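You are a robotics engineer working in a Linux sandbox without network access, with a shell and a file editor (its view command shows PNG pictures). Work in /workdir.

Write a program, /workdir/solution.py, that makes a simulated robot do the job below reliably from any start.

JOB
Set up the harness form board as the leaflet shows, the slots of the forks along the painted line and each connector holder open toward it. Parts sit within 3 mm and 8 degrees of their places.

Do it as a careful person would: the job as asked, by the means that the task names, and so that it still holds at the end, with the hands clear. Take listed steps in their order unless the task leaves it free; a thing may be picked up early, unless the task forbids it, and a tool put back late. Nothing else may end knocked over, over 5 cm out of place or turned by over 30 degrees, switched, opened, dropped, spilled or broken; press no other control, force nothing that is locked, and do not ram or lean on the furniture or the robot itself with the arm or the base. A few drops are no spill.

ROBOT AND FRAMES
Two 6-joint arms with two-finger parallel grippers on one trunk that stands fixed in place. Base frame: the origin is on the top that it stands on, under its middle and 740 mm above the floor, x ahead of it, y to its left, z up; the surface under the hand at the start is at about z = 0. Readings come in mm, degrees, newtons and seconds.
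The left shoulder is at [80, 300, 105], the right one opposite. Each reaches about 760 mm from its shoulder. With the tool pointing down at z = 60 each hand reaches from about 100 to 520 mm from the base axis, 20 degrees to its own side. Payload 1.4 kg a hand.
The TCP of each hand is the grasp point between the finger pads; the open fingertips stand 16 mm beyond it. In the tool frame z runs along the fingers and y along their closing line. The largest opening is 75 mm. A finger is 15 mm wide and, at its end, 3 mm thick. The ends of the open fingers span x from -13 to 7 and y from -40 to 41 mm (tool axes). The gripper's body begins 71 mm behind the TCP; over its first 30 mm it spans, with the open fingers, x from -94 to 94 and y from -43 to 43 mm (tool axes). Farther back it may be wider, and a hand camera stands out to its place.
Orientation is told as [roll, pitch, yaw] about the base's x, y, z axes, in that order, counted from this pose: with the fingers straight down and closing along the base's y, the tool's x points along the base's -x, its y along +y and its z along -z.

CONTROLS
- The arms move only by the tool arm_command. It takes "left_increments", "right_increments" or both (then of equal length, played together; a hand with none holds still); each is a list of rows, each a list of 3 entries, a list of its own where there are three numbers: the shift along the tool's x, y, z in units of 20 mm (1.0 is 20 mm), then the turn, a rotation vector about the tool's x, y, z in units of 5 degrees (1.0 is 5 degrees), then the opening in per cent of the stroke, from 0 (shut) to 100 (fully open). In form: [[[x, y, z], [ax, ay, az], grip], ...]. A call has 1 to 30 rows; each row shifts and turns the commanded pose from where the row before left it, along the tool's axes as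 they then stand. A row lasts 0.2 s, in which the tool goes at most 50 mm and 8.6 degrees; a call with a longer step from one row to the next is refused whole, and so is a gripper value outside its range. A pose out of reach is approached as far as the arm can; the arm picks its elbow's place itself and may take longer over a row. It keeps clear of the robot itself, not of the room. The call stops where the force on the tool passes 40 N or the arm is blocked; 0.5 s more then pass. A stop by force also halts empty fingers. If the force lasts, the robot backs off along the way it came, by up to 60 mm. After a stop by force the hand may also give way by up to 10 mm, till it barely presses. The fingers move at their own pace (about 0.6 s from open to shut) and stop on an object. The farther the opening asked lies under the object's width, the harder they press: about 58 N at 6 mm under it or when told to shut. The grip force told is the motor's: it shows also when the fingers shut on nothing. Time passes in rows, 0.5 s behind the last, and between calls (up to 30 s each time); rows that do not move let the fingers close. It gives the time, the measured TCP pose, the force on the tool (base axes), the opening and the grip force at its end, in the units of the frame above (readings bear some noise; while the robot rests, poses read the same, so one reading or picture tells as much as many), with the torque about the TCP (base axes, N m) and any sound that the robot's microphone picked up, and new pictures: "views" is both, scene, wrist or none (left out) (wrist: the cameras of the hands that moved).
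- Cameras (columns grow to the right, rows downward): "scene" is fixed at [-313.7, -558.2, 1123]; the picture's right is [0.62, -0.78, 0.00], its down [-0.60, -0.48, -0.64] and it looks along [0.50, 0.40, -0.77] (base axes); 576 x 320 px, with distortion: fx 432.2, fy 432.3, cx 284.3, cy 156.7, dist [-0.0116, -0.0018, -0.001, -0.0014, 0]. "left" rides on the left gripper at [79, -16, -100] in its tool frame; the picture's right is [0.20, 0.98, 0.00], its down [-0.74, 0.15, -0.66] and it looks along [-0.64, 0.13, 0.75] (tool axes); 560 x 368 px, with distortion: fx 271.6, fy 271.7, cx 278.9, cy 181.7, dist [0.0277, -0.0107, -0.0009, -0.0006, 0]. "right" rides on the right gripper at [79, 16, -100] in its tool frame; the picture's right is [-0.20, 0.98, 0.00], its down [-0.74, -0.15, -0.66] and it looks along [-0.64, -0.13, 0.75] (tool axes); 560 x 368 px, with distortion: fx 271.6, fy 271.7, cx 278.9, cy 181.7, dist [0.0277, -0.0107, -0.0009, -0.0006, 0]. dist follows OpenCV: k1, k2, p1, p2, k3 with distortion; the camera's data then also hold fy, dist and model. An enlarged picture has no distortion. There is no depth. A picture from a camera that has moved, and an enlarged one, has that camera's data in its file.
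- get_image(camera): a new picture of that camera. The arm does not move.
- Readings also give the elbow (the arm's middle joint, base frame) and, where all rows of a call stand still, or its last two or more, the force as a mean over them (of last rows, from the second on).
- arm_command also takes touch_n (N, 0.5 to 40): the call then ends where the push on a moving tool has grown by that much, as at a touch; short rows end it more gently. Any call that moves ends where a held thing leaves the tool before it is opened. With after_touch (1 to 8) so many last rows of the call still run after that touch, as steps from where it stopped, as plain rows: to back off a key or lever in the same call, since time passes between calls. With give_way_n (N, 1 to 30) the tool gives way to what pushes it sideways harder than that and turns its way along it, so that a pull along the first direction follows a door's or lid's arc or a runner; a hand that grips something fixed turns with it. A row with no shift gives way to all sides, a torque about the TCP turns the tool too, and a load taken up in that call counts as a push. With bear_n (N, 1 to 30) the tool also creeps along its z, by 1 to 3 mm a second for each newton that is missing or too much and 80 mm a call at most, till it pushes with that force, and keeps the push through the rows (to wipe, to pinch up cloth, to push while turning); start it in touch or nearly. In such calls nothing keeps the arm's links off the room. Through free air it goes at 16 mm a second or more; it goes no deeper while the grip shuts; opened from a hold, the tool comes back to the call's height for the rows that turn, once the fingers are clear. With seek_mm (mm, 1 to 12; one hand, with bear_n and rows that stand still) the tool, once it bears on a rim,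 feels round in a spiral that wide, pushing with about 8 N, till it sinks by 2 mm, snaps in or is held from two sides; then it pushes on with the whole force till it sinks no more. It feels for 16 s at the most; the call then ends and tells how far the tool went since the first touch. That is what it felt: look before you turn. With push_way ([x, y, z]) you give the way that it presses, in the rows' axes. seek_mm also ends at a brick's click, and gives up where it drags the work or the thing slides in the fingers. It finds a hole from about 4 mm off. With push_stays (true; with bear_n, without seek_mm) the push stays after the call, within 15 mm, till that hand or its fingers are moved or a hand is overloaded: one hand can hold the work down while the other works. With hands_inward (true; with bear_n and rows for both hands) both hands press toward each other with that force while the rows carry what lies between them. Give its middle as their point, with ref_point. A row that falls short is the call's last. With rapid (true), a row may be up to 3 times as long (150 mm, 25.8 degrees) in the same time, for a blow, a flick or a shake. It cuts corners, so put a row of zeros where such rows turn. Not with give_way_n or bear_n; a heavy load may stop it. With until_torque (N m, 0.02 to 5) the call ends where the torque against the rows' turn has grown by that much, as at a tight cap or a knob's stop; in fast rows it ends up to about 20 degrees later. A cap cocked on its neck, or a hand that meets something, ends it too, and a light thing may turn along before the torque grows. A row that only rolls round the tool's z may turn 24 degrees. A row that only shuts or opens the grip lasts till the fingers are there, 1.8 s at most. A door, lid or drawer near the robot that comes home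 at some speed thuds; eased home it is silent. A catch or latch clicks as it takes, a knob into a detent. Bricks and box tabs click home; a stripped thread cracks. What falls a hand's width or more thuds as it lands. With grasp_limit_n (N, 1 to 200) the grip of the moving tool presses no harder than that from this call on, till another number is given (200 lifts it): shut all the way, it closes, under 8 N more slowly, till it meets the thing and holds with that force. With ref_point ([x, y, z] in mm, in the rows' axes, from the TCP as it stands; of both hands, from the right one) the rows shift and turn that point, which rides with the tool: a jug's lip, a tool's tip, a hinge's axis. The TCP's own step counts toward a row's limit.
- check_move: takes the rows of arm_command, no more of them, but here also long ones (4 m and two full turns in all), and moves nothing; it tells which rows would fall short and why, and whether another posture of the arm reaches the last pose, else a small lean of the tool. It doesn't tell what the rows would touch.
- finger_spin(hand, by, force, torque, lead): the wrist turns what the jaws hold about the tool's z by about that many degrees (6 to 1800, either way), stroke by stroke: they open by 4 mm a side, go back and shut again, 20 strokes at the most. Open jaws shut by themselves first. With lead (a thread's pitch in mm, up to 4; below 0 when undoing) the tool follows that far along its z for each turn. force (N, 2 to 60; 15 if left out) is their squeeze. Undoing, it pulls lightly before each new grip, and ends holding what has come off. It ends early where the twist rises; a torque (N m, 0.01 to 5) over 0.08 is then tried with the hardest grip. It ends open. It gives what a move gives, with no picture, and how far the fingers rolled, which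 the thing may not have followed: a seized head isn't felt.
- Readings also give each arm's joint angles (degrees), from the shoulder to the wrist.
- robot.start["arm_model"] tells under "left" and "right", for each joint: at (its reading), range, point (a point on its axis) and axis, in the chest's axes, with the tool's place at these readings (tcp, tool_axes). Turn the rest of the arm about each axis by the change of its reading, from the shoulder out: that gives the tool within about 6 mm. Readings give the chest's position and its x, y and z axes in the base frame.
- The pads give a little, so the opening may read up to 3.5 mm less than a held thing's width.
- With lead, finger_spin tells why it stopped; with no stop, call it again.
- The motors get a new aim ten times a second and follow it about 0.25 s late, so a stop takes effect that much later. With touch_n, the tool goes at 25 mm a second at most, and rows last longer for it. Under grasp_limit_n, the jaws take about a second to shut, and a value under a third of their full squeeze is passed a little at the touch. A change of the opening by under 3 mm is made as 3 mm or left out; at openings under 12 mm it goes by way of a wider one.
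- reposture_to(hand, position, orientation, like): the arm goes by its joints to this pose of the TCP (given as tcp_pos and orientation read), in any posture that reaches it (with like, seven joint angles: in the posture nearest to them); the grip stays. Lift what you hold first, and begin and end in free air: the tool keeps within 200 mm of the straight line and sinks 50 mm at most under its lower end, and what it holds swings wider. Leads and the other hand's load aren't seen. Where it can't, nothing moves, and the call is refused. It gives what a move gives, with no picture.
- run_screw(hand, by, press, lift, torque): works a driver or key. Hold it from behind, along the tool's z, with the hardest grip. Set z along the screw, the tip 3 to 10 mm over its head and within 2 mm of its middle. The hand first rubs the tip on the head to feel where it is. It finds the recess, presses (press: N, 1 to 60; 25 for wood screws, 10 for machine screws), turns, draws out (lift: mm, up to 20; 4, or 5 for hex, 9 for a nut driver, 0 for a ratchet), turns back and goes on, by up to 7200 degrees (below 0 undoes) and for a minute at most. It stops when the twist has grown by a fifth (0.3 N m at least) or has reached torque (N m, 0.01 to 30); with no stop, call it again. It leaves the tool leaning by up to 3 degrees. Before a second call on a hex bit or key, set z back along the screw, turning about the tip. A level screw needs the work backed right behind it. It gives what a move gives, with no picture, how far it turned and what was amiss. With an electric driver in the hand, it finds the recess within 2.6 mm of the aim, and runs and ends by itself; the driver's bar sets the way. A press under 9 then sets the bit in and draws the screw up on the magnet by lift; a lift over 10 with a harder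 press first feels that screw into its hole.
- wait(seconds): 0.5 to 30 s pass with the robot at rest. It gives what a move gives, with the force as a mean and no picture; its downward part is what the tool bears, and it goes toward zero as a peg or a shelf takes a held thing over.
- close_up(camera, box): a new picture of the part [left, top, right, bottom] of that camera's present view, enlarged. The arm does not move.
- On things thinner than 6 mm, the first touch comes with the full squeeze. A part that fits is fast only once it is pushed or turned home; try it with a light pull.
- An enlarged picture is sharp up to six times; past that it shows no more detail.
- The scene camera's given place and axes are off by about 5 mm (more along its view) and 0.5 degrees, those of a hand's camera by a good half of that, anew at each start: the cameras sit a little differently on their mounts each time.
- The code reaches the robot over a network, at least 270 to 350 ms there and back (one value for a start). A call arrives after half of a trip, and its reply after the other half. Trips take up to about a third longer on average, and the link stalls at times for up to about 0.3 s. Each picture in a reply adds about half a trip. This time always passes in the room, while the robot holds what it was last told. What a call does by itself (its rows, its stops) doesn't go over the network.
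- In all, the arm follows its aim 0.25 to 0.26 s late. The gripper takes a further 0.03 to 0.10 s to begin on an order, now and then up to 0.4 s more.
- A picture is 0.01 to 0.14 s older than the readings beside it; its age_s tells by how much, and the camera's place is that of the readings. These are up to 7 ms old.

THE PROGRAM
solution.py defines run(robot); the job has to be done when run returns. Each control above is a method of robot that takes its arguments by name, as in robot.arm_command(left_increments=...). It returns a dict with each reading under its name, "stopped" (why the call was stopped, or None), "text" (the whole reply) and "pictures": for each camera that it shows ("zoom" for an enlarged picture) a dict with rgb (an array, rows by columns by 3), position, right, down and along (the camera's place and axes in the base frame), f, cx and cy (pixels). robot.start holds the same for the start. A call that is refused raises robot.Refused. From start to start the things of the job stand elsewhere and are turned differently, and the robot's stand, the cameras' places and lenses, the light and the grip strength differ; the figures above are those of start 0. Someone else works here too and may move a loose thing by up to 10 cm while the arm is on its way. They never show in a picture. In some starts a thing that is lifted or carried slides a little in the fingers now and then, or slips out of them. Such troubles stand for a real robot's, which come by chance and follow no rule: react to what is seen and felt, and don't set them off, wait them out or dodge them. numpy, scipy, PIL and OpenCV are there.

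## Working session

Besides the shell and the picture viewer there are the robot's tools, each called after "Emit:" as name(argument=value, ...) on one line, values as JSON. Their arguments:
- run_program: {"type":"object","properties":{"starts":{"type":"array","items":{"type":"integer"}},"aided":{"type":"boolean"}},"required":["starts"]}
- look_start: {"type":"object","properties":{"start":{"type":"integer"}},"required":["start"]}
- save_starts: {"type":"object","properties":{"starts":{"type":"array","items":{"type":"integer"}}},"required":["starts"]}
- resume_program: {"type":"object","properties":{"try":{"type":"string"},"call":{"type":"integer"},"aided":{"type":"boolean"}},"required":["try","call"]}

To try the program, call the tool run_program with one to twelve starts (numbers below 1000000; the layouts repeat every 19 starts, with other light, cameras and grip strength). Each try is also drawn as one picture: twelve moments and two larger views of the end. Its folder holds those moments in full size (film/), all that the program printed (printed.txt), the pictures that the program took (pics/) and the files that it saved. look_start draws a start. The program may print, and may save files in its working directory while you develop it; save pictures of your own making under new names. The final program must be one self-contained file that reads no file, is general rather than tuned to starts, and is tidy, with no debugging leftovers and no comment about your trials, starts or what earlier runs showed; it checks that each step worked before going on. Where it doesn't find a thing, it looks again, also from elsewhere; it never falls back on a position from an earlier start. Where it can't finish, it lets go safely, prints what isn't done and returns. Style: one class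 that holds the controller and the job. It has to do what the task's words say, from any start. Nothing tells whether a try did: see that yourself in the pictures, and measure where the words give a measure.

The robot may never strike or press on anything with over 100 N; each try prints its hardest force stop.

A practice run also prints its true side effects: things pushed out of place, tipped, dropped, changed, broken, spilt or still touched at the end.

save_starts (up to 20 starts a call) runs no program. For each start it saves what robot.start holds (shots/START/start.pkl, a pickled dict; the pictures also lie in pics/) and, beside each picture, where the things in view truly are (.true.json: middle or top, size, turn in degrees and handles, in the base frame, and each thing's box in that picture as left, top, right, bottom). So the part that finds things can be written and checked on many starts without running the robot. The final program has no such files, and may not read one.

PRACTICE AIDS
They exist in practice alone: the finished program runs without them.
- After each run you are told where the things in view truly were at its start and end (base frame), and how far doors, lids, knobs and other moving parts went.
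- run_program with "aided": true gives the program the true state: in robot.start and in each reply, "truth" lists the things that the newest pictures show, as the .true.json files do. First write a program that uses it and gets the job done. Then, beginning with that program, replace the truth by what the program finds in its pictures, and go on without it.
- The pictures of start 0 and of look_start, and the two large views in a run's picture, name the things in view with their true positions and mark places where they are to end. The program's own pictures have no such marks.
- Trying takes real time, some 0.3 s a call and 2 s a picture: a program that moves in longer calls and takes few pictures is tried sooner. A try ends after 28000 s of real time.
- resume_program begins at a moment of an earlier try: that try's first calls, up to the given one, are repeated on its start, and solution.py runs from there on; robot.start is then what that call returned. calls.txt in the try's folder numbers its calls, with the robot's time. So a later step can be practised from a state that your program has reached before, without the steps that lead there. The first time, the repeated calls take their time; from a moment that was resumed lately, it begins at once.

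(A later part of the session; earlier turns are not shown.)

```bash
cd /workdir && cat src/30_vision.py src/40_parts.py src/45_grips.py
```

```text
# ------------------------------------------------------------------------------------------------------ vision

def make_view(picture, T):
    """A picture freed of distortion, with its camera's pose."""
    rgb, f = picture["rgb"], picture["f"]
    size = np.array(rgb.shape[1::-1])
    centre = np.array([picture["cx"], picture["cy"]]) - 0.5
    if "dist" in picture:
        K = np.array([[f, 0, centre[0]], [0, f, centre[1]], [0, 0, 1]])
        maps = cv2.initUndistortRectifyMap(K, np.array(picture["dist"], float), None, K, size, cv2.CV_32FC1)
        rgb = cv2.remap(rgb, *maps, cv2.INTER_CUBIC, borderMode=cv2.BORDER_REPLICATE)
    return Record(rgb=rgb.astype(np.float32), T=T, f=f, centre=centre, size=size)


def pixels(view, points):
    """Pixels of points given in the camera's frame."""
    return view.f * points[..., :2] / np.maximum(points[..., 2:], 1) + view.centre


def rays(view, uv):
    """World directions through pixels, scaled to a depth of one."""
    return np.concatenate([(uv - view.centre) / view.f, np.ones_like(uv[..., :1])], -1) @ view.T[:3, :3].T


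def in_picture(view, uv, border=3):
    return ((uv > border) & (uv < view.size - 1 - border)).all(-1)


def sample(image, uv, mode=cv2.INTER_LINEAR):
    if not uv.size:
        return np.zeros(uv.shape[:-1] + image.shape[2:])
    grid = uv.astype(np.float32).reshape(-1, uv.shape[-2], 2)
    return cv2.remap(image, grid, None, mode, borderMode=cv2.BORDER_REPLICATE).reshape(uv.shape[:-1] + image.shape[2:])


def tints(rgb):
    """For each colour of interest, how surely each pixel has it, from -1 to 1."""
    r, g, b = np.moveaxis(np.log(cv2.GaussianBlur(rgb, (0, 0), 0.7) + 8), -1, 0)
    scores = {"blue": (b - r - 0.3) / 0.3,
              "red": (r - g - 0.68) / 0.25,
              "green": np.minimum(g - r - 0.22, g - b) / 0.22,
              "yellow": np.minimum((g - b - 0.88) / 0.22, (0.7 - r + g) / 0.15),
              "black": np.minimum((4.2 - r) / 0.3, (0.35 - abs(r - b - 0.15) - 2 * np.maximum(g - r, 0)) / 0.15),
              "white": np.minimum((b - 4.4) / 0.2, (0.3 - abs(r - b)) / 0.1),
              "wood": np.minimum.reduce([r - g - 0.52 * (g - b) - 0.03, r - g - 0.2, 0.62 - r + g]) / 0.05,
              "table": np.minimum.reduce([0.52 * (g - b) + 0.03 - r + g, g - b - 0.3, 0.85 - g + b, r - g]) / 0.05}
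    return {name: np.clip(score, -1, 1).astype(np.float32) for name, score in scores.items()}


def silhouette(view, pieces, C, margin=0.0):
    """The pixels that pieces cover when they stand at C in the camera's frame."""
    mask = np.zeros(view.size[::-1], np.uint8)
    for p in pieces:
        points = apply(C, p.corners)
        hull = cv2.convexHull((16 * pixels(view, points)).astype(np.int32))
        cv2.fillConvexPoly(mask, hull, 1, shift=4)
        width = int(2 * (p.rounding + margin) * view.f / max(points[:, 2].mean(), 20))
        if width > 1:
            cv2.polylines(mask, [hull], True, 1, width, shift=4)
    return mask


def outline(view, pieces, C, step=1.5):
    """Points along the outline of pieces that stand at C in the camera's frame, and the outward picture normals."""
    points, normals, owners, hulls = [], [], [], []
    for number, p in enumerate(pieces):
        corners = apply(C, p.corners)
        corners = corners[cv2.convexHull(pixels(view, corners).astype(np.float32), returnPoints=False)[:, 0]]
        corners = np.vstack([corners, corners[:1]])
        uv, scale = pixels(view, corners), view.f / max(corners[:, 2].mean(), 20)
        sides = np.diff(uv, axis=0)
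        lengths, outward = norm(sides, axis=1) + 1e-9, unit(sides[:, ::-1] * (1, -1))
        hulls.append((outward, (outward * uv[:-1]).sum(1) + p.rounding * scale))
        ends = np.cumsum(lengths)
        along = np.arange(step * scale / 2, ends[-1], step * scale)[:400]
        i = np.searchsorted(ends, along)
        found = corners[i + 1] + (corners[i] - corners[i + 1]) * ((ends[i] - along) / lengths[i])[:, None]
        points.append(found + p.rounding * unit(edge_planes(found, outward[i])))
        normals.append(outward[i])
        owners.append(np.full(len(i), number))
    points, normals, owners = np.vstack(points), np.vstack(normals), np.concatenate(owners)
    uv = pixels(view, points)
    outer = np.ones(len(uv), bool)
    for number, (outward, offsets) in enumerate(hulls):
        outer &= (owners == number) | ((uv @ outward.T - offsets).max(1) > -0.3)
    return points[outer], normals[outer]


def edge_planes(points, normals):
    """Normals of the planes that pass through the camera and through edges in its picture."""
    return np.c_[normals, -(normals * points[:, :2]).sum(1) / np.maximum(points[:, 2], 1)]


def board_edges():
    """Points on the board's rim and on the painted line, each with the direction from dark to light."""
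    rectangles = [(BOARD_TOP * Z, BOARD_HALF, -1)]
    for a, b in PAINTED_LINE:
        a, b = hole_place(a), hole_place(b)
        rectangles.append(((a + b) / 2, np.maximum(abs(a - b) / 2 - 8.2, 2), 1))
    points, ways = [], []
    for (middle, half, sense), axis, side in product(rectangles, (0, 1), (-1, 1)):
        across, along = side * np.eye(3)[axis], np.eye(3)[1 - axis]
        span = half[1 - axis] - 1
        for t in np.linspace(-span, span, max(2, int(span / 3))):
            points.append(middle + half[axis] * across + t * along)
            ways.append(sense * across)
    return np.array(points), np.array(ways)


BOARD_EDGES = board_edges()


def find_edges(image, uv, normals, reach):
    """The shift along each normal to the clearest rise of a grey image or change of a colour one, and its size."""
    shifts = np.arange(-reach - 2.0, reach + 3)
    line = uv[:, None] + shifts[:, None] * normals[:, None]
    profile = sum(sample(image, line + s * normals[:, None, ::-1] * (1, -1)) for s in (-1, 0, 1)) / 3
    rise = profile[:, 2:] - profile[:, :-2]
    if rise.ndim == 3:
        rise = norm(rise, axis=2)
    before, at, after = rise[:, :-2], rise[:, 1:-1], rise[:, 2:]
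    best = np.argmax(at * (at >= before) * (at >= after) * np.exp(-0.5 * (shifts[2:-2] / reach) ** 2), 1)
    before, at, after = [a[np.arange(len(uv)), best] for a in (before, at, after)]
    return shifts[2:-2][best] + np.clip((after - before) / np.maximum(4 * at - 2 * (before + after), 1e-6), -1, 1), at


def align(view, T, match, reaches, frame, spread):
    """Moves a model from T until its edges lie on the picture's.

    match(C, reach) gives edge points in the camera's frame, their picture normals, the shift to the edge found and
    whether one was found. The move is held back by spread, its expected size along and about the axes of frame.
    """
    F = inv(view.T) @ frame
    in_frame = inv(frame) @ T
    prior = np.diag(1 / np.square(spread, dtype=float))
    move = np.eye(4)
    for reach in reaches:
        points, normals, shifts, found = match(F @ move @ in_frame, reach)
        goals = (pixels(view, points) * normals).sum(1) + shifts
        model = apply(inv(F @ move), points)
        for scale in np.maximum(reach * np.array([0.5, 0.3, 0.2, 0.15]), 0.6):
            moved = apply(move, model)
            points = apply(F, moved)
            misses = goals - (pixels(view, points) * normals).sum(1)
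            pull = edge_planes(points, normals) * view.f / np.maximum(points[:, 2:], 1) @ F[:3, :3]
            J = np.c_[pull, np.radians(np.cross(moved, pull))]
            weights = found / (1 + (misses / scale) ** 2) ** 2 / (2 * scale) ** 2
            information = J.T @ (J * weights[:, None])
            move = untwist(np.linalg.solve(information + prior, J.T @ (weights * misses) - prior @ twist(move))) @ move
    hits = found & (abs(misses) < 0.3 * reaches[-1])
    return Record(T=frame @ move @ in_frame, hits=hits.sum(), share=hits.sum() / max(len(hits), 1),
                  information=information)


def outline_matcher(view, pieces, colour):
    """A matcher for align: the outline of pieces against the border of a colour."""
    paling = -view.tints[colour]

    def match(C, reach):
        points, normals = outline(view, pieces, C)
        shown = visible(view, points)
        points, normals = points[shown], normals[shown]
        uv = pixels(view, points)
        shifts, rise = find_edges(paling, uv, normals, reach)
        if reach <= 5:
            shifts += find_edges(view.rgb, uv + shifts[:, None] * normals, normals, 3)[0]
        return points, normals, shifts, rise > 0.25
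    return match


def board_matcher(view):
    """A matcher for align: the board's rim and painted line."""
    blue = np.ascontiguousarray(view.rgb[..., 2])

    def match(C, reach):
        points, ways = apply(C, BOARD_EDGES[0]), BOARD_EDGES[1] @ C[:3, :3].T
        uv = pixels(view, points)
        shown = (points[:, 2] > 20) & in_picture(view, uv) & (sample(view.gripper, uv) == 0)
        points, ways, uv = points[shown], ways[shown], uv[shown]
        planes = np.cross(points, np.cross(C[:3, 2], ways))
        normals = unit(planes[:, :2]) * np.sign((planes * ways).sum(1))[:, None]
        shifts, rise = find_edges(blue, uv, normals, reach)
        return points, normals, shifts, rise > 10
    return match


def visible(view, points):
    """Whether points in the camera's frame are in the picture and in front of everything known."""
    uv = pixels(view, points)
    return (points[..., 2] > 20) & in_picture(view, uv) & (sample(view.depth, uv, cv2.INTER_NEAREST) > points[..., 2] - 4)


def faces_hit(pieces, origin, directions):
    """A number for the way that the face hit by each ray looks (0 for none), all in the pieces' frame."""
    nearest, faces = np.full(len(directions), np.inf), np.zeros(len(directions), int)
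    for p in pieces:
        facing = directions @ p.planes[:, :3].T + 1e-12
        reach = -(p.planes[:, :3] @ origin + p.planes[:, 3]) / facing
        entries = np.where(facing < 0, reach, -np.inf)
        enter = entries.max(1)
        hit = (enter < np.where(facing > 0, reach, np.inf).min(1)) & (enter < nearest)
        nearest[hit] = enter[hit]
        names = (np.round(p.planes * (2, 2, 2, 0.5)) @ (1, 5, 25, 125)).astype(int)
        faces[hit] = names[entries[hit].argmax(1)]
    return faces


def misfit(view, colour, T):
    """How badly a part at T explains the picture: by the area of its colour, and by the shading of its faces."""
    shape = SHAPES[KINDS[colour]]
    corners = apply(inv(view.T) @ T, shape.corners)
    scale = view.f / max(corners[:, 2].min(), 20)
    low, high = pixels(view, corners).min(0) - 8 * scale, pixels(view, corners).max(0) + 8 * scale
    uv = np.stack(np.meshgrid(*np.linspace(low, high, 64).T), -1).reshape(-1, 2)
    faces = faces_hit(shape.pieces, apply(inv(T), view.T[:3, 3]), rays(view, uv) @ T[:3, :3])
    tint = sample(view.tints[colour], uv) * in_picture(view, uv)
    shown = in_picture(view, uv) & (sample(view.depth, uv, cv2.INTER_NEAREST) > corners[:, 2].mean())
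    cover = cv2.blur((faces != 0).reshape(64, 64).astype(float), (3, 3)).ravel()
    inside, outside = (cover > 0.99) & shown, (cover < 0.01) & (sample(view.clutter, uv) == 0)
    lit = inside & (tint > 0.3)
    if lit.sum() < max(0.15 * (cover > 0.99).sum(), 20):
        return 1.0, 1.0
    wrong = np.maximum(-tint, 0)[inside].sum() + np.maximum(tint, 0)[outside].sum()
    shade = np.log(sample(view.rgb, uv[lit]).max(1) + 8)
    face = np.unique(faces[lit], return_inverse=True)[1]
    even = (np.bincount(face, shade) / np.bincount(face))[face]
    return min(wrong / inside.sum(), 1.0), np.mean((shade - even) ** 2) / (shade.var() + 1e-4)
# ------------------------------------------------------------------------------------------- the pose of a part

def shortest_turn(a, b):
    """Rotation vectors that take the directions a to b."""
    return unit(np.cross(a, b) + 1e-9 * X) * angle_between(a, b)[..., None]


def attitudes(shape, leaning):
    """Turns that a part may have: at rest on a level top, or leaning in any way."""
    ups = shape.ups
    if leaning:
        rolls = np.arange(0, 360 / len(shape.turns), 22.5)
        ups = np.array([(spin(Z, roll) @ spin(Y, tilt))[:3, 2] for roll in rolls for tilt in range(22, 160, 22)])
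    return (spin(Z, np.arange(0, 360, 20 if leaning else 12))[:, None] @ pose(turn=shortest_turn(ups, Z))).reshape(-1, 4, 4)


def gap_under(shape, T, supports):
    """How far parts at T are from touching the nearest of the supports."""
    corners = apply(T, shape.corners)
    return np.min([(box_distance(corners, b) - shape.roundings).min(-1) for b in supports], 0)


def levelled(shape, T):
    """The nearest pose in which the part is at rest on a level top, and the angle to it."""
    ups = shape.ups @ T[:3, :3].T
    if len(shape.turns) == 4:
        ups = np.array([T[:3, 2], -T[:3, 2], unit(Z - T[2, 2] * T[:3, 2])])
    elif len(shape.turns) == 2:
        ups = np.vstack([ups, -ups])
    turn = shortest_turn(ups[np.argmax(ups[:, 2])], Z)
    return turned_about(apply(T, shape.middle), turn) @ T, norm(turn)


def rough_poses(view, colour, place, supports, leaning):
    """The poses near a place whose silhouettes cover the colour best."""
    shape, eye = SHAPES[KINDS[colour]], view.T[:3, 3]
    turns = attitudes(shape, leaning) @ pose(-shape.middle)
    heights = -(apply(turns, shape.corners)[..., 2] - shape.roundings).min(1)

    def resting(ways):
        low, high = [pose(eye + ways * ((heights + top - eye[2]) / ways[..., 2])[:, None]) @ turns for top in (0, BOARD_TOP)]
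        return np.where((gap_under(shape, low, supports) < -9)[:, None, None], high, low)

    seen = apply(inv(view.T), place)
    shrink = 0.75 * seen[2] / view.f
    middle = pixels(view, seen)
    small = Record(f=view.f * shrink, centre=(view.centre - middle) * shrink + 30, size=np.array([61, 61]))
    uv = middle + np.stack(np.meshgrid(*[np.arange(-48, 49)] * 2), -1) / shrink
    tint = sample(cv2.blur(view.tints[colour], (3, 3)), uv) * in_picture(view, uv)
    tint *= (sample(view.depth, uv, cv2.INTER_NEAREST) > seen[2]) * np.where((sample(view.clutter, uv) > 0) & (tint > 0), 0.3, 1)
    scores, shifts = [], []
    for C in inv(view.T) @ resting(place - eye):
        template = silhouette(small, shape.pieces, C).astype(np.float32)
        _, score, _, shift = cv2.minMaxLoc(cv2.matchTemplate(tint, template, cv2.TM_CCORR))
        scores.append(score)
        shifts.append(shift)
    return resting(rays(view, middle + (np.array(shifts) - 18) / shrink))[np.argsort(scores)[::-1]]


def pose_difference(shape, A, B):
    """The shift and the least turn between poses of a part."""
    shift = norm(apply(A, shape.middle) - apply(B, shape.middle), axis=-1)
    return shift, np.min([norm(twist(inv(A) @ B @ turn)[..., 3:], axis=-1) for turn in shape.turns], 0)


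def refined(view, colour, T, spread, frame=None, reaches=(16, 11, 8, 5, 4, 4)):
    """A part's pose fitted to a picture, with the doubt that is left."""
    shape = SHAPES[KINDS[colour]]
    frame = pose(apply(T, shape.middle)) if frame is None else frame
    fit = align(view, T, outline_matcher(view, shape.pieces, colour), reaches, frame, spread)
    area, shading = misfit(view, colour, fit.T)
    return Record(T=fit.T, doubt=4 * area + (1 - fit.share) + 0.4 * shading, terms=(area, fit.share, shading))


def identify(view, colour, place, supports, earlier=None):
    """The likeliest pose of a part near a place; an earlier record of it offers its pose and its picture."""
    shape = SHAPES[KINDS[colour]]
    fits = []

    def consider(T):
        fit = refined(view, colour, T, [6, 6, 6, 10, 10, 10])
        gap = gap_under(shape, fit.T, supports) / (3 + 0.02 * norm(place - view.T[:3, 3]))
        fit.doubt += min(0.1 * gap ** 2, 1) + 0.1 * min(levelled(shape, fit.T)[1] / 10, 1) ** 2
        fits.append(fit)
        fits.sort(key=lambda f: f.doubt)

    if earlier is not None:
        consider(earlier.T)
    for leaning, count in ((False, 10), (True, 30)):
        tried = []
        for T in rough_poses(view, colour, place, supports, leaning):
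            if not tried or pose_difference(shape, np.array(tried), T)[1].min() > 15:
                tried.append(T)
                consider(T)
            if len(tried) == count:
                break
        for T in fits[0].T @ spin(Z, np.arange(1, 4) * 90 / len(shape.turns)):
            consider(T)
        if fits[0].doubt < CLEAR_FIT:
            break
    return fits


def held_pose(view, colour, tool, in_hand):
    """The likeliest pose of a part that was gripped at in_hand and may have slid or turned between the pads."""
    round_part = KINDS[colour] == "post"
    spread = [4, 0.7, 4, 3, 10, 15] if round_part else [4, 0.7, 4, 1.5, 10, 1.5]
    fits = []
    for slips in ([(0, 0, 0)], product((-6, 0, 6), (0, 7), (-20, 0, 20))):
        for (x, z, lean), turn in product(slips, (0, 22, 45, 67) if round_part else (0,)):
            fits.append(refined(view, colour, tool @ pose((x, 0, z), lean * Y) @ in_hand @ spin(Z, turn), spread, tool))
        best = min(fits, key=lambda fit: fit.doubt)
        if best.doubt < CLEAR_FIT:
            break
    return best


CLEAR_FIT = 0.45
FAIR_FIT = 0.8
# ------------------------------------------------------------------------------------------------------- grips

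# For each kind of part: turns of the closing line about the part's axis, heights on that axis at which the pads
# may pinch, the range of the tool's lean from that axis, the width between the pads, and a cost for a poorer hold.
GRIPS = {
    "holder": [((0, 180), (33,), (-180, 170), 30, 0), ((90, 270), (23, 27), (-180, 170), 32, 12)],
    "fork": [((0, 180), (28, 42), (-180, 170), 26, 0), ((90, 270), (26,), (-180, 170), 16, 4)],
    "post": [(range(0, 360, 30), (58,), (-50, 50), 20.8, 0), (range(0, 360, 30), (33,), (40, 50), 14, 0),
             ((0, 180), (39,), (60, 70), 14, 0), ((0, 180), (45,), (80, 110), 14, 0),
             ((0, 180), (29,), (-110, -90), 14, 0), (range(0, 360, 30), (41,), (-140, -130), 14, 0)],
}


def grips(part):
    """The ways to hold a part: the tool's poses in the part's frame, the widths between the pads, and costs."""
    up = part.T[2, :3]
    level = np.degrees(np.arctan2(up[1], up[0])) if KINDS[part.colour] == "post" and abs(up[2]) < 0.95 else 0
    turn, height, lean, depth, width, cost = np.transpose([
        (turn + level, height, lean, depth, width, cost)
        for turns, heights, leans, width, cost in GRIPS[KINDS[part.colour]]
        for turn, height, lean, depth in product(turns, heights, range(leans[0], leans[1] + 1, 5), (1.5, 5, 11))])
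    tools = (pose(np.outer(height, Z), np.outer(turn, Z)) @ spin(Y, lean + 180) @ pose(np.outer(depth - FINGERTIP, Z)))
    return tools, width, cost + 0.8 * (11 - depth)


def cheapest_legs(costs, finals):
    """The cheapest chain of up to four legs from spot 0 to one of the spots 1 to finals.

    costs[spot, arm, grip] is the price of taking or leaving the part there. Gives the sum and (arm, grip, spot) legs.
    """
    flat = costs.reshape(len(costs), -1)
    left = np.full(len(flat), np.inf)
    left[1:finals + 1] = 0
    for _ in range(4):
        left = np.minimum(left, (flat + (flat + left[:, None]).min(0)).min(1))
    legs, spot = [], 0
    while 0 < left[spot] < np.inf:
        way = np.argmin(flat[spot] + (flat + left[:, None]).min(0))
        spot = np.argmin(flat[:, way] + left)
        legs.append((*np.unravel_index(way, costs.shape[1:]), spot))
    return left[0], legs
```

```bash
cd /workdir && cat src/50_job.py
```

```text
# ----------------------------------------------------------------------------------------------------- the job

class Hindered(Exception):
    """A step could not be carried out as planned."""


class FormBoardJob:
    """Finds the board and the parts with the hand cameras and sets the parts, checking each step."""

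    def __init__(self, robot):
        self.robot = robot
        self.random = np.random.default_rng(0)
        self.base = np.array([-320.0, 0, 0])
        self.arms = [Record(name=name, side=side, errors=np.zeros((5, 6)), sightings=[], grip=NARROW, held=None)
                     for name, side in (("left", 1), ("right", -1))]
        self.note(robot.start)
        for arm in self.arms:
            arm.mount = self.camera_mount(arm, robot.start["pictures"][arm.name])
            arm.balls = gripper_balls(arm.mount[:3, 3])
        self.table = box(pose(-100 * Z), (2000, 2000, 100))
        self.board = box(pose(BOARD_TOP / 2 * Z), BOARD_HALF)
        self.blocks, self.parts, self.suspects = [], [], []
        self.leaflet = self.leaflet_box(pose((140, 0, 0)), 350)
        self.ground = np.stack(np.meshgrid(np.arange(-350, 400, 2.0), np.arange(-700, 700, 2.0), [0]), -1)[:, :, 0]
        self.maps = {name: np.zeros(self.ground.shape[:2], np.float32) for name in ("white", "wood")}
        self.cells = np.array(list(product(range(-330, 341, 20), range(-550, 551, 20), [0])), float)
        self.unseen = np.ones(len(self.cells))

    # --------------------------------------------------------------------------------------------- the arms

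    def note(self, reply):
        for arm in self.arms:
            if arm.name + "_tcp_pos" in reply:
                arm.q = joint_angles(arm.side, pose((-60, -300 * arm.side, 0)) @ read_tool(reply, arm.name))
                arm.opening = reply[arm.name + "_opening"]
                arm.force = np.array(reply[arm.name + "_wrist_force"])
        return reply

    def other(self, arm):
        return self.arms[arm is self.arms[0]]

    def tool(self, arm, q=None):
        """Where the tool truly is at these joint readings, or at the present ones."""
        return true_frames(arm.side, arm.q if q is None else q, self.base, arm.errors)[6]

    def foot(self, arm):
        return foot_pose(arm.side, self.base, arm.errors)

    def joints(self, arm, T):
        """The joint readings at which the tool truly is at T, and how far they are from a limit."""
        true = joint_angles(arm.side, inv(self.foot(arm)) @ T)
        q = true - joint_errors(arm.side, true - arm.errors[0], arm.errors)
        return q, self.margin(true, q)

    @staticmethod
    def margin(true, q):
        """How far the joints are from their limits and the elbow from being straight."""
        return np.minimum(joint_margin(q), np.minimum(true[..., 2], q[..., 2]) - ELBOW_BEND - 10)

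    def supports(self):
        return [self.table, self.board] + self.blocks

    @staticmethod
    def leaflet_box(edge, half_width):
        """The leaflet, leaning back from its lower edge."""
        return box(edge @ spin(Y, 28) @ pose((40, 0, 150)), (42, half_width, 158))

    def robot_boxes(self, arm, whole=False):
        """The robot's feet and mast and the other arm; with whole also this arm up to its wrist."""
        base = pose((*self.base[:2], 0), self.base[2] * Z)
        boxes = [box(base @ pose((0, 0, 42)), (46, 46, 42)), box(base @ pose((-50, 0, 350)), (80, 32, 270))]
        for each in self.arms:
            frames = true_frames(each.side, each.q, self.base, each.errors)
            boxes += [box(base @ pose((60, 300 * each.side, 10)), (38, 101, 10)),
                      box(base @ pose((64, 300 * each.side, 72)), (50, 48, 72))]
            if whole or each is not arm:
                boxes += [box(frames[1] @ pose((0, 0, 140)), (38, 45, 170)),
                          box(frames[2] @ pose((-30, 0, 125)), (70, 48, 170))]
            if each is not arm:
                boxes += [box(frames[3] @ pose((-38, 0, 40)), (78, 45, 80)),
                          box(frames[6] @ pose((0, 0, -62)), (100, 66, 80))]
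        return boxes

    def surroundings(self):
        """The leaflet, and the bounds of the work place: the walls and the neighbouring station."""
        return [self.leaflet, box(pose((510, 0, 0)), (100, 2000, 1000)), box(pose((0, 685, 0)), (2000, 100, 1000)),
                box(pose((-45, -600, 0)), (85, 102, 45)), box(pose((0, -900, 0)), (400, 290, 70)),
                box(pose((320, -860, 0)), (200, 320, 280))]

    def part_boxes(self, but=None):
        return ([box(p.T @ pose(p.shape.middle), p.shape.half) for p in self.parts if p is not but]
                + [box(pose(s.place), (20, 20, 40)) for s in self.suspects])

    def clearance(self, arm, q, opening=None, but=None):
        """The room around the arm and what it holds at each row of joint readings, and its lowest height."""
        frames = true_frames(arm.side, q, self.base, arm.errors)
        opening = np.reshape(max(arm.grip, arm.opening) if opening is None else opening, (-1, 1, 1))
        centres = [apply(frames[6], arm.balls[:, :3] + opening / 2 * arm.balls[:, 4:] * Y)]
        radii = [arm.balls[:, 3] + np.clip((-arm.balls[:, 2] - 20) / 20, 0, 4)]
        for link, centre, radius in LINK_BALLS:
            centres.append(apply(frames[link], [centre]))
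            radii.append([radius])
        if arm.held and but is None:
            shape, but = arm.held.shape, arm.held
            centres.append(apply(frames[6] @ arm.held.in_hand, np.outer([6, 27, 2 * shape.half[2] - 12], Z)))
            radii.append([7] + [norm(shape.half[:2])] * 2)
        centres, radii = np.concatenate(centres, 1).astype(np.float32), np.concatenate(radii)
        middle = apply(frames[6], (0, 0, -60))
        room = np.full(len(centres), 60.0)
        for b in self.supports() + self.surroundings() + self.robot_boxes(arm) + self.part_boxes(but):
            near = box_distance(middle, b) < (260 if b.half.max() < 40 else 2000)
            if near.any():
                room[near] = np.minimum(room[near], (box_distance(centres[near], b) - radii).min(1))
        return room, (centres[..., 2] - radii).min(1)

    def raised(self, arm, T, shift):
        """Joint readings for the tool shifted from T, leaning outward no more than the wrist needs; or None."""
        heading = self.base[2] - arm.side * self.joints(arm, T)[0][0]
        leans = np.outer(np.arange(0, 45, 1.5), -spin(Z, heading)[:3, 1])
        q, margin = self.joints(arm, pose(shift) @ turned_about(T[:3, 3], leans) @ T)
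        return q[np.argmax(margin > 1.5)] if (margin > 1.5).any() else None

    def between(self, arm, a, b, step):
        """Joint readings after a up to b, with the tool moving at most step mm or a fifth as many degrees each."""
        tools = link_frames(arm.side, np.linspace(a, b, 9))[6]
        moves = twist(inv(tools[:-1]) @ tools[1:])
        length = 8 * max(norm(moves[:, :3], axis=1).max(), 5 * norm(moves[:, 3:], axis=1).max())
        return np.linspace(a, b, int(length / step) + 2)[1:]

    def find_way(self, arm, goal):
        """Joint readings to pass on a clear way to the goal, high above loose things where it can; or None."""
        nodes = [arm.q, goal]
        for q in (arm.q, goal):
            T = self.tool(arm, q)
            up = max(125 - T[2, 3], 25) * Z
            inward = -spin(Z, self.base[2] - arm.side * q[0])[:3, 0]
            nodes += [self.raised(arm, T, up + more) for more in (0, 40 * Z, 80 * inward, -60 * inward)]
            nodes += [np.r_[q[0], -15, 100, 80, 90, q[5]], np.r_[q[0], PARKED[1:]]]
        nodes = [q for q in nodes if q is not None]
        ends = self.clearance(arm, np.array(nodes[:2]))[0]
        queue, done = [(0.0, True, [0])], set()
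        while queue:
            cost, checked, way = heapq.heappop(queue)
            if way[-1] in done:
                continue
            if not checked:
                room, height = self.clearance(arm, self.between(arm, nodes[way[-2]], nodes[way[-1]], 15))
                if room.min() > min([10] + [ends[i] - 1.5 for i in way[-2:] if i < 2]):
                    risk = 2 * np.maximum(25 - room, 0).sum() + 1.5 * np.maximum(80 - height, 0).sum()
                    heapq.heappush(queue, (cost + risk, True, way))
            elif way[-1] == 1:
                return [nodes[i] for i in way[1:]]
            else:
                done.add(way[-1])
                for i in set(range(len(nodes))) - done:
                    length = norm((nodes[i] - nodes[way[-1]]) * (6, 6, 5, 4, 4, 2))
                    heapq.heappush(queue, (cost + length + 20, False, way + [i]))
        return None

    def rows(self, arm, path):
        """The rows that take the tool from where it is read through these joint readings."""
        tools = link_frames(arm.side, np.vstack([arm.q, path]))[6]
        return [[(move[:3] / 20).tolist(), (move[3:] / 5).tolist(), 100 * arm.grip / STROKE]
                for move in twist(inv(tools[:-1]) @ tools[1:])]

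    def send(self, arm, rows, **options):
        for first in range(0, len(rows), 30):
            reply = self.note(self.robot.arm_command(**{arm.name + "_increments": rows[first:first + 30]}, **options))
            if reply["stopped"] or "out of reach" in reply["text"]:
                return False
        return True

    def follow(self, arm, way, step=36):
        """Goes through joint readings, starting and ending gently."""
        path = np.vstack([arm.q] + [self.between(arm, a, b, step) for a, b in zip([arm.q] + way, way)])
        path = np.vstack([(2 * path[0] + path[1]) / 3, path[1:-1], (path[-2] + 3 * path[-1]) / 4, path[-1]])
        return self.send(arm, self.rows(arm, path))

    def allowed(self, arm, way):
        """Whether the robot says that it can go through these joint readings."""
        count = 30 // len(way)
        path = np.vstack([np.linspace(a, b, count + 1)[1:] for a, b in zip([arm.q] + way, way)])
        try:
            reply = self.robot.check_move(**{arm.name + "_increments": self.rows(arm, path)})
        except self.robot.Refused:
            return False
        return "short" not in reply["text"]

    def travel(self, arm, goal, then=()):
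        """Takes the arm to the goal, if there is a way and the robot could then go on as given."""
        if abs(self.other(arm).q - PARKED).max() > 8 and goal is not PARKED:
            self.travel(self.other(arm), PARKED)
        way = self.find_way(arm, goal)
        return way is not None and self.allowed(arm, way + list(then)) and self.follow(arm, way)

    # -------------------------------------------------------------------------------------------- calibration

    @staticmethod
    def camera_mount(arm, picture):
        """The camera's pose in the tool frame, corrected by where the fingers appear."""
        camera = pose(picture["position"])
        camera[:3, :3] = Rotation.from_matrix(np.transpose([picture[k] for k in ("right", "down", "along")])).as_matrix()
        mount = inv(pose((60, 300 * arm.side, 0)) @ link_frames(arm.side, arm.q)[6]) @ camera
        view = make_view(picture, mount)
        view.tints = {"dark": np.clip((4.45 - np.log(view.rgb[..., 0] + 8)) / 0.3, -1, 1)}
        view.depth = np.full(view.size[::-1], 1000, np.float32)
        match = outline_matcher(view, gripper_pieces(arm.opening, 3), "dark")
        fits = [align(view, pose(shift), match, (14, 10, 6, 4, 3, 3), mount, [6, 6, 6, 0.3, 0.3, 0.3])
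                for shift in 4 * np.array([0 * X, X, -X, Y, -Y, Z, -Z])]
        return inv(max(fits, key=lambda fit: fit.hits).T) @ mount

    def sight_board(self, arm, view):
        """Measures the camera's pose against the board, if enough of it shows, and learns from that."""
        match, frame = board_matcher(view), self.tool(arm, view.q)
        loose = len(arm.sightings) < 3
        best = None
        for attempt in range(60 if loose else 1):
            jolt = frame @ untwist(min(attempt, 1) * self.random.normal(size=6) * (14, 14, 8, 2, 2, 2)) @ inv(frame)
            reaches = (30, 20, 12, 8, 5, 3, 3) if loose else (8, 5, 3, 3)
            fit = align(view, jolt, match, reaches, frame, [20, 20, 20, 5, 5, 5])
            if best is None or fit.hits * fit.share > best.hits * best.share:
                best = fit
            if best.share > 0.8:
                break
        if best.hits < (200 if loose else 60) or best.share < 0.6:
            return
        tool = inv(best.T) @ frame
        covariance = inv(best.information + 1e-3 * np.eye(6)) + np.diag([0.4, 0.4, 0.4, 0.1, 0.1, 0.1]) ** 2
        arm.sightings.append(Record(q=view.q, inverse=inv(tool), weight=inv(np.linalg.cholesky(covariance))))
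        self.calibrate()
        view.T = self.camera(arm, view.q)
        view.T = inv(align(view, np.eye(4), match, (5, 3, 3), frame, [1.5, 1.5, 1.5, 0.4, 0.4, 0.4]).T) @ view.T

    def calibrate(self):
        """Fits the robot's place and the errors of both arms to all sightings of the board."""
        def misses(x):
            found = [x[3:], 1e-3 * (x[:3] - self.base)]
            for arm, errors in zip(self.arms, x[3:].reshape(2, 5, 6) * ERROR_SPREAD):
                if arm.sightings:
                    q, inverse, weight = [np.array([vars(s)[k] for s in arm.sightings]) for k in ("q", "inverse", "weight")]
                    miss = weight @ twist(inverse @ true_frames(arm.side, q, x[:3], errors)[6] @ untwist(errors[4]))[..., None]
                    found.append(miss.ravel())
            return np.concatenate(found)

        start = np.r_[self.base, np.ravel([arm.errors / ERROR_SPREAD for arm in self.arms])]
        x = least_squares(misses, start, loss="soft_l1", f_scale=3, x_scale="jac", max_nfev=12, ftol=1e-3).x
        self.base = x[:3]
        for arm, errors in zip(self.arms, x[3:].reshape(2, 5, 6) * ERROR_SPREAD):
            arm.errors = errors

    def camera(self, arm, q):
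        return self.tool(arm, q) @ untwist(arm.errors[4]) @ arm.mount

    def find_board(self):
        """Looks over the table from above each arm's foot till the board is found."""
        for arm in self.arms:
            self.follow(arm, [PARKED])
        views = []
        for headings in ((-5, 40), (-35, 18, 60), (5, 30)):
            for arm in self.arms:
                for heading in headings:
                    self.follow(arm, [np.array([heading, -18, 100, 86, 90, 0.0])])
                    views.append((arm, self.picture(arm)))
                    self.chart(views[-1][1])
                self.follow(arm, [PARKED])
            place, score = self.find_rectangle("white", BOARD_HALF, 30, np.zeros(3), (150, 520), range(-30, 31, 3))
            if score > 0.15:
                self.base = twist(inv(place) @ pose((*self.base[:2], 0), self.base[2] * Z))[[0, 1, 5]]
                for chart in self.maps.values():
                    chart[:] = 0
                for arm, view in sorted(views, key=lambda pair: abs(self.tool(pair[0], pair[1].q)[1, 3])):
< truncated lines 272-319 >
...p.stack(np.meshgrid(*[np.arange(1.5, n, 4) for n in view.size]), -1))
        eye = view.T[:3, 3]
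        plain = ray_range(eye, ways, self.supports())
        busy = ray_range(eye, ways, self.surroundings() + self.robot_boxes(arm, whole=True), 2)

        def whole(image):
            return cv2.resize(image.astype(np.float32), view.size, interpolation=cv2.INTER_NEAREST)

        view.ground = whole(np.minimum(plain, 2000))
        view.depth = whole(np.minimum(plain, busy).clip(0, 2000)) * (view.gripper == 0)
        view.clutter = np.maximum(whole(busy < plain + 1), view.gripper)
        for part in self.parts:
            depth = apply(inv(view.T), self.middle(part))[2]
            if part is not but and depth > 50:
                covered = silhouette(view, part.shape.pieces, inv(view.T) @ part.T, 2) > 0
                view.depth[covered] = np.minimum(view.depth[covered], depth)
                if but is not None and but.colour == part.colour:
                    view.clutter[covered] = 1

    def close_up(self, arm, view, place, but=None):
        """An enlarged picture around a place in the arm's present view; None if the place is outside it."""
        seen = apply(inv(view.T), place)
        uv = pixels(view, seen)
        if seen[2] < 40 or not in_picture(view, uv):
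            return None
        half = view.size / 2 * np.clip(90 * view.f * norm(seen) / seen[2] ** 2 / view.size[1], 1 / 6, 0.8)
        uv = np.clip(uv, half, view.size - half)
        left, top, right, bottom = np.r_[uv - half, uv + half].round().astype(int).tolist()
        reply = self.robot.close_up(camera=arm.name, box=[left, top, right, bottom])
        near = self.view_of(arm, reply["pictures"]["zoom"], view.T)
        near.rgb *= view.rgb[top:bottom, left:right].mean() / near.rgb.mean()
        near.tints = tints(near.rgb)
        self.mark_known(arm, near, but)
        return near

    def look(self, arm, but=None):
        view = self.picture(arm)
        self.sight_board(arm, view)
        arm.drift = self.camera(arm, view.q) @ inv(view.T)
        if arm.held:
            arm.held.T = view.T @ inv(arm.mount) @ arm.held.in_hand
        self.take_in(arm, view, but)
        return view

    def chart(self, view):
        """Enters in the maps where the picture shows white and wooden things on the table."""
        points = [apply(inv(view.T), self.ground + height * Z) for height in (0, BOARD_TOP)]
        low, high = [pixels(view, p) for p in points]
        weight = 0.6 * np.clip(2 - norm(points[0], axis=2) / 350, 0, 1) * (points[1][..., 2] > 40)
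        for uv in (low, high):
            weight *= in_picture(view, uv) & (sample(view.gripper, uv) == 0)
        table, white, wood = [np.maximum(view.tints[name], 0) for name in ("table", "white", "wood")]
        for name, value in (("white", sample(white - table - wood, low)),
                            ("wood", np.minimum(sample(wood - table - white, low), sample(wood - table - white, high)))):
            self.maps[name] += weight * abs(value) * (np.sign(value) - self.maps[name])

    def find_rectangle(self, name, half, rim, middle, reach, turns, open_behind=False):
        """The pose within reach of middle at which a rectangle fits one of the maps best, and how well."""
        size = int(norm(np.add(half[:2], rim)) / 2) + 1
        around = 2.0 * np.stack(np.meshgrid(*[np.arange(-size, size + 1)] * 2, [0]), -1)[:, :, 0]
        span = np.array(reach) // 2
        chart = cv2.getRectSubPix(np.pad(np.tanh(3 * self.maps[name]), 1), 2 * (span + size) + 1,
                                  (middle - self.ground[0, 0])[:2] / 2 + 1)
        best = None, -np.inf
        for turn in turns:
            local = apply(spin(Z, -turn), around)[..., :2]
            beyond = (abs(local) - half[:2]).max(-1)
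            template = np.clip(-beyond, -1, 1) * (abs(beyond) < rim) * ~(open_behind & (local[..., 0] > 0))
            _, score, _, at = cv2.minMaxLoc(cv2.matchTemplate(chart, template.astype(np.float32), cv2.TM_CCORR))
            if score / abs(template).sum() > best[1]:
                best = pose(middle + np.r_[2 * (at - span), 0], turn * Z), score / abs(template).sum()
        return best

    def place_furniture(self):
        """Finds the leaflet and the two peg blocks in the maps."""
        place, score = self.find_rectangle("white", (40, 210), 20, 240 * X, (160, 200), range(-24, 25, 2), True)
        if score > 0.3:
            self.leaflet = self.leaflet_box(place @ pose(-40 * X), 222)
        self.blocks = []
        for side in (-1, 1):
            place, score = self.find_rectangle("wood", BLOCK_HALF, 30, 320 * side * Y, (160, 160), range(-90, 90, 6))
            turns = twist(place)[5] + np.arange(-5, 6)
            place, score = self.find_rectangle("wood", BLOCK_HALF, 10, place[:3, 3], (16, 16), turns)
            if score > 0.15:
                self.blocks.append(box(place @ pose(BOARD_TOP / 2 * Z), BLOCK_HALF))

    def take_in(self, arm, view, but=None):
        """Brings the maps and the lists of parts and suspects up to date with a picture, all but one part."""
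        self.chart(view)
        self.mark_known(arm, view)
        explained = {colour: view.gripper.copy() for colour in KINDS}
        for part in list(self.parts):
            C = inv(view.T) @ part.T
            middle = apply(C, part.shape.middle)
            if middle[2] < 50:
                continue
            covered = silhouette(view, part.shape.pieces, C) > 0
            shown = covered & (view.depth > middle[2] - 20)
            around = silhouette(view, part.shape.pieces, C, 3 + 0.015 * middle[2])
            if part is not but and in_picture(view, pixels(view, middle), 20) and shown.sum() > 0.7 * covered.sum():
                if (view.tints[part.colour][around > view.gripper] > 0).sum() > 0.45 * shown.sum():
                    part.seen = view
                elif norm(middle) < 450:
                    self.lose(part)
                    continue
            explained[part.colour] |= around
        found = [(colour, *blob) for colour in KINDS for blob in self.blobs(view, colour, explained[colour])]
        earlier = self.suspects
        self.suspects = [s for s in earlier if not self.shows(view, s.place[None] * (1, 1, 0))[0]]
        for colour, place, whole in found:
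            if but is None or but.colour != colour or norm(self.middle(but) - place) > 45:
                self.register(arm, view, colour, place, whole, earlier)
        self.unseen[self.shows(view, self.cells)] *= 0.1

    @staticmethod
    def shows(view, places):
        """Whether a part at each of these places on the table would show whole and near."""
        offsets = np.array([(0, 0, 60), (25, 0, 25), (-25, 0, 25), (0, 25, 25), (0, -25, 25)])
        points = apply(inv(view.T), places + offsets[:, None])
        return (visible(view, points * 0.9) & (norm(points, axis=2) < 480)).all(0)

    def blobs(self, view, colour, explained):
        """The places of patches of a colour that may be parts, and whether each shows whole and near."""
        mask = ((view.tints[colour] > 0) & (explained == 0)).astype(np.uint8)
        free = mask * (view.clutter == 0)
        width = cv2.distanceTransform(free, cv2.DIST_L2, 3) * view.ground / view.f
        count, labels = cv2.connectedComponents(free)
        for label in np.unique(labels[width > (10 if colour == "black" else 5)]):
            patch = (labels == label).astype(np.uint8)
            uv = np.argwhere(patch)[:, ::-1].astype(float)
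            way, depth = rays(view, uv.mean(0)), np.median(view.ground[patch > 0])
            place = view.T[:3, 3] + way * (depth + 22 / min(way[2], -0.2))
            area = len(uv) * (depth / view.f) ** 2 / norm(way)
            if 150 < area < 8000 and norm(self.cells - place, axis=1).min() < 55:
                cut = (cv2.dilate(patch, np.ones((5, 5))) & view.gripper).any() or not in_picture(view, uv).all()
                yield place, not cut and norm(place - view.T[:3, 3]) < 480

    def register(self, arm, view, colour, place, whole, earlier):
        """Enters a patch of colour as a part if its pose can be made out, else as a suspect."""
        def same(suspect):
            return suspect.colour == colour and norm(suspect.place - place) < 70

        looks = max([s.looks for s in earlier if same(s)] + [[]], key=len)
        self.suspects = [s for s in self.suspects if not same(s)]
        part = Record(colour=colour, shape=SHAPES[KINDS[colour]], T=None, looks=looks, seen=view, view=None, done=False)
        if not (whole and self.examine(arm, view, part, place)):
            self.suspects.append(Record(colour=colour, place=place, looks=looks))
            return
        twins = [p for p in self.parts if p.colour == colour]
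        if twins:
            stale = min(twins, key=lambda p: norm(self.middle(p) - place) + 200 * (p.seen is view or p.done))
            if len(twins) >= sum(step[0] == colour for step in STEPS) or norm(self.middle(stale) - self.middle(part)) < 20:
                self.lose(stale)
        self.parts.append(part)

    def examine(self, arm, view, part, place):
        """Finds the part's pose anew in an enlarged picture; tells whether that worked."""
        near = self.close_up(arm, view, place, part)
        if near is None:
            return False
        fit = identify(near, part.colour, place, self.supports(), None if part.T is None else part)[0]
        if fit.doubt < FAIR_FIT:
            level, angle = levelled(part.shape, fit.T)
            part.T, part.view = level if angle < 6 else fit.T, near
        return fit.doubt < FAIR_FIT

    def lose(self, part):
        self.parts = [p for p in self.parts if p is not part]
        self.unseen[norm(self.cells - self.middle(part), axis=1) < 140] = 1

    @staticmethod
    def middle(part):
        return apply(part.T, part.shape.middle)

    @staticmethod
    def in_sight(cameras, points):
        """For each camera pose, which points lie in the part of its picture that the shut fingers leave free."""
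        x, y, z = np.moveaxis(apply(inv(cameras), points), -1, 0)
        return (abs(x) < 0.95 * z - 40) & (y > 35 - 0.65 * z) & (y < np.minimum(1.7 * abs(x) - 0.2 * z, 0.38 * z) - 30)

    def go_looking(self, arm, targets, distances, worth, room=20):
        """Takes the arm to the posture worth most among many from which its camera sees one of the targets."""
        count, arm.grip = 6000, NARROW
        heading, tilt, roll, distance, aside = self.random.uniform(
            (0, 0, 0, distances[0], -22), (360, 55, 360, distances[1], 22), (count, 5)).T
        cameras = (pose(targets[self.random.integers(len(targets), size=count)]) @ spin(Z, heading) @ spin(Y, 180 - tilt)
                   @ pose(np.outer(-distance, Z), np.outer(roll, Z)) @ spin(Y, aside) @ spin(X, -22))
        q, margin = self.joints(arm, cameras @ inv(arm.mount))
        usable = (margin > 3) & (abs(q[:, 0]) < 115) & (abs(q[:, 4] - 90) < 55) & (q[:, 1] > -50)
        q, cameras = q[usable], cameras[usable]
        if not len(q):
            return False
        value = worth(q, cameras)
        order = np.argsort(0.15 * norm((q - arm.q) * (1, 1, 1, 1, 1, 0.7), axis=1) - value)[:300]
        free, height = self.clearance(arm, q[order])
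        order = order[(free > room) & (height > 65 + room) & (value[order] > 0)]
        return any(self.travel(arm, goal) for goal in q[order[:8]])

    def unhidden(self, arm, cameras, points):
        """For each camera pose, which points are in sight, near enough and not behind anything."""
        ways = points - cameras[:, None, :3, 3]
        shown = self.in_sight(cameras, points) & (norm(ways, axis=2) < 440)
        eyes = np.broadcast_to(cameras[:, None, :3, 3], ways.shape)
        shown[shown] = ray_range(eyes[shown], ways[shown], [self.leaflet] + self.robot_boxes(arm)) > 0.99
        return shown

    def nearest_arms(self, place):
        return sorted(self.arms, key=lambda arm: norm(self.tool(arm, PARKED)[:2, 3] - place[:2]))

    def look_at(self, place, looks, part=None):
        """Brings a camera to see a place from a new side, which joins the looks; gives the arm, or None."""
        points = place + 15 * np.array([X, -X, Y, -Y, Z])
        for arm in self.nearest_arms(place):
            def worth(q, cameras):
                ways = cameras[:, :3, 3] - place
                novelty = np.min([angle_between(unit(ways), way) for way in looks + [Z]], 0)
                plain = ray_range(place, -unit(ways), [self.leaflet] + self.robot_boxes(arm), 20) > 80
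                return self.unhidden(arm, cameras, points).all(1) * (100 + np.minimum(novelty, 40) + 40 * plain
                                                                     - 0.15 * norm(ways, axis=1))

            if self.go_looking(arm, place[None], (170, 400), worth):
                looks.append(unit(self.camera(arm, arm.q)[:3, 3] - place))
                return arm
        looks.append(Z)
        return None

    def missing(self):
        """The colours of which fewer parts are known than the leaflet calls for."""
        return {colour for colour in KINDS
                if sum(p.colour == colour for p in self.parts) < sum(s[0] == colour for s in STEPS)}

    def survey(self):
        """Searches the table till all parts are known, the places not yet seen first."""
        likely = np.where((abs(self.cells[:, :2]) < (270, 480)).all(1), 1, 0.15)
        for b in [self.leaflet] + self.robot_boxes(self.arms[0]) + self.surroundings():
            likely *= box_distance(self.cells + 10 * Z, b) > 10
        likely *= ray_range(self.cells, np.tile(Z, (len(self.cells), 1)), [self.leaflet]) > 1000
        arm = max(self.arms, key=lambda a: abs(a.q - PARKED).max())
        for _ in range(40):
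            if not self.missing():
                break
            doubtful = [s for s in self.suspects if s.colour in self.missing() and len(s.looks) < 4]
            mine = [s for s in doubtful if self.nearest_arms(s.place)[0] is arm]
            own = arm.side * (self.cells[:, 1] - self.base[1]) > 0
            weight = self.unseen * likely
            if mine:
                suspect = min(mine, key=lambda s: len(s.looks))
                looker = self.look_at(suspect.place, suspect.looks)
                if looker:
                    self.look(looker)
            elif weight[own].sum() < (0.5 if doubtful else 0.25) * weight.sum():
                arm = self.other(arm)
            else:
                chosen = self.random.choice(len(weight), 150, p=weight / weight.sum())
                targets = self.cells[chosen] + 25 * Z
                if self.go_looking(arm, targets, (240, 400), lambda q, c: 4.0 * self.unhidden(arm, c, targets).sum(1)):
                    view = self.look(arm)
                    self.unseen[self.unhidden(arm, view.T[None], self.cells + 25 * Z)[0]] *= 0.5
                else:
                    self.unseen[own] *= 0.5
        self.place_furniture()
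```

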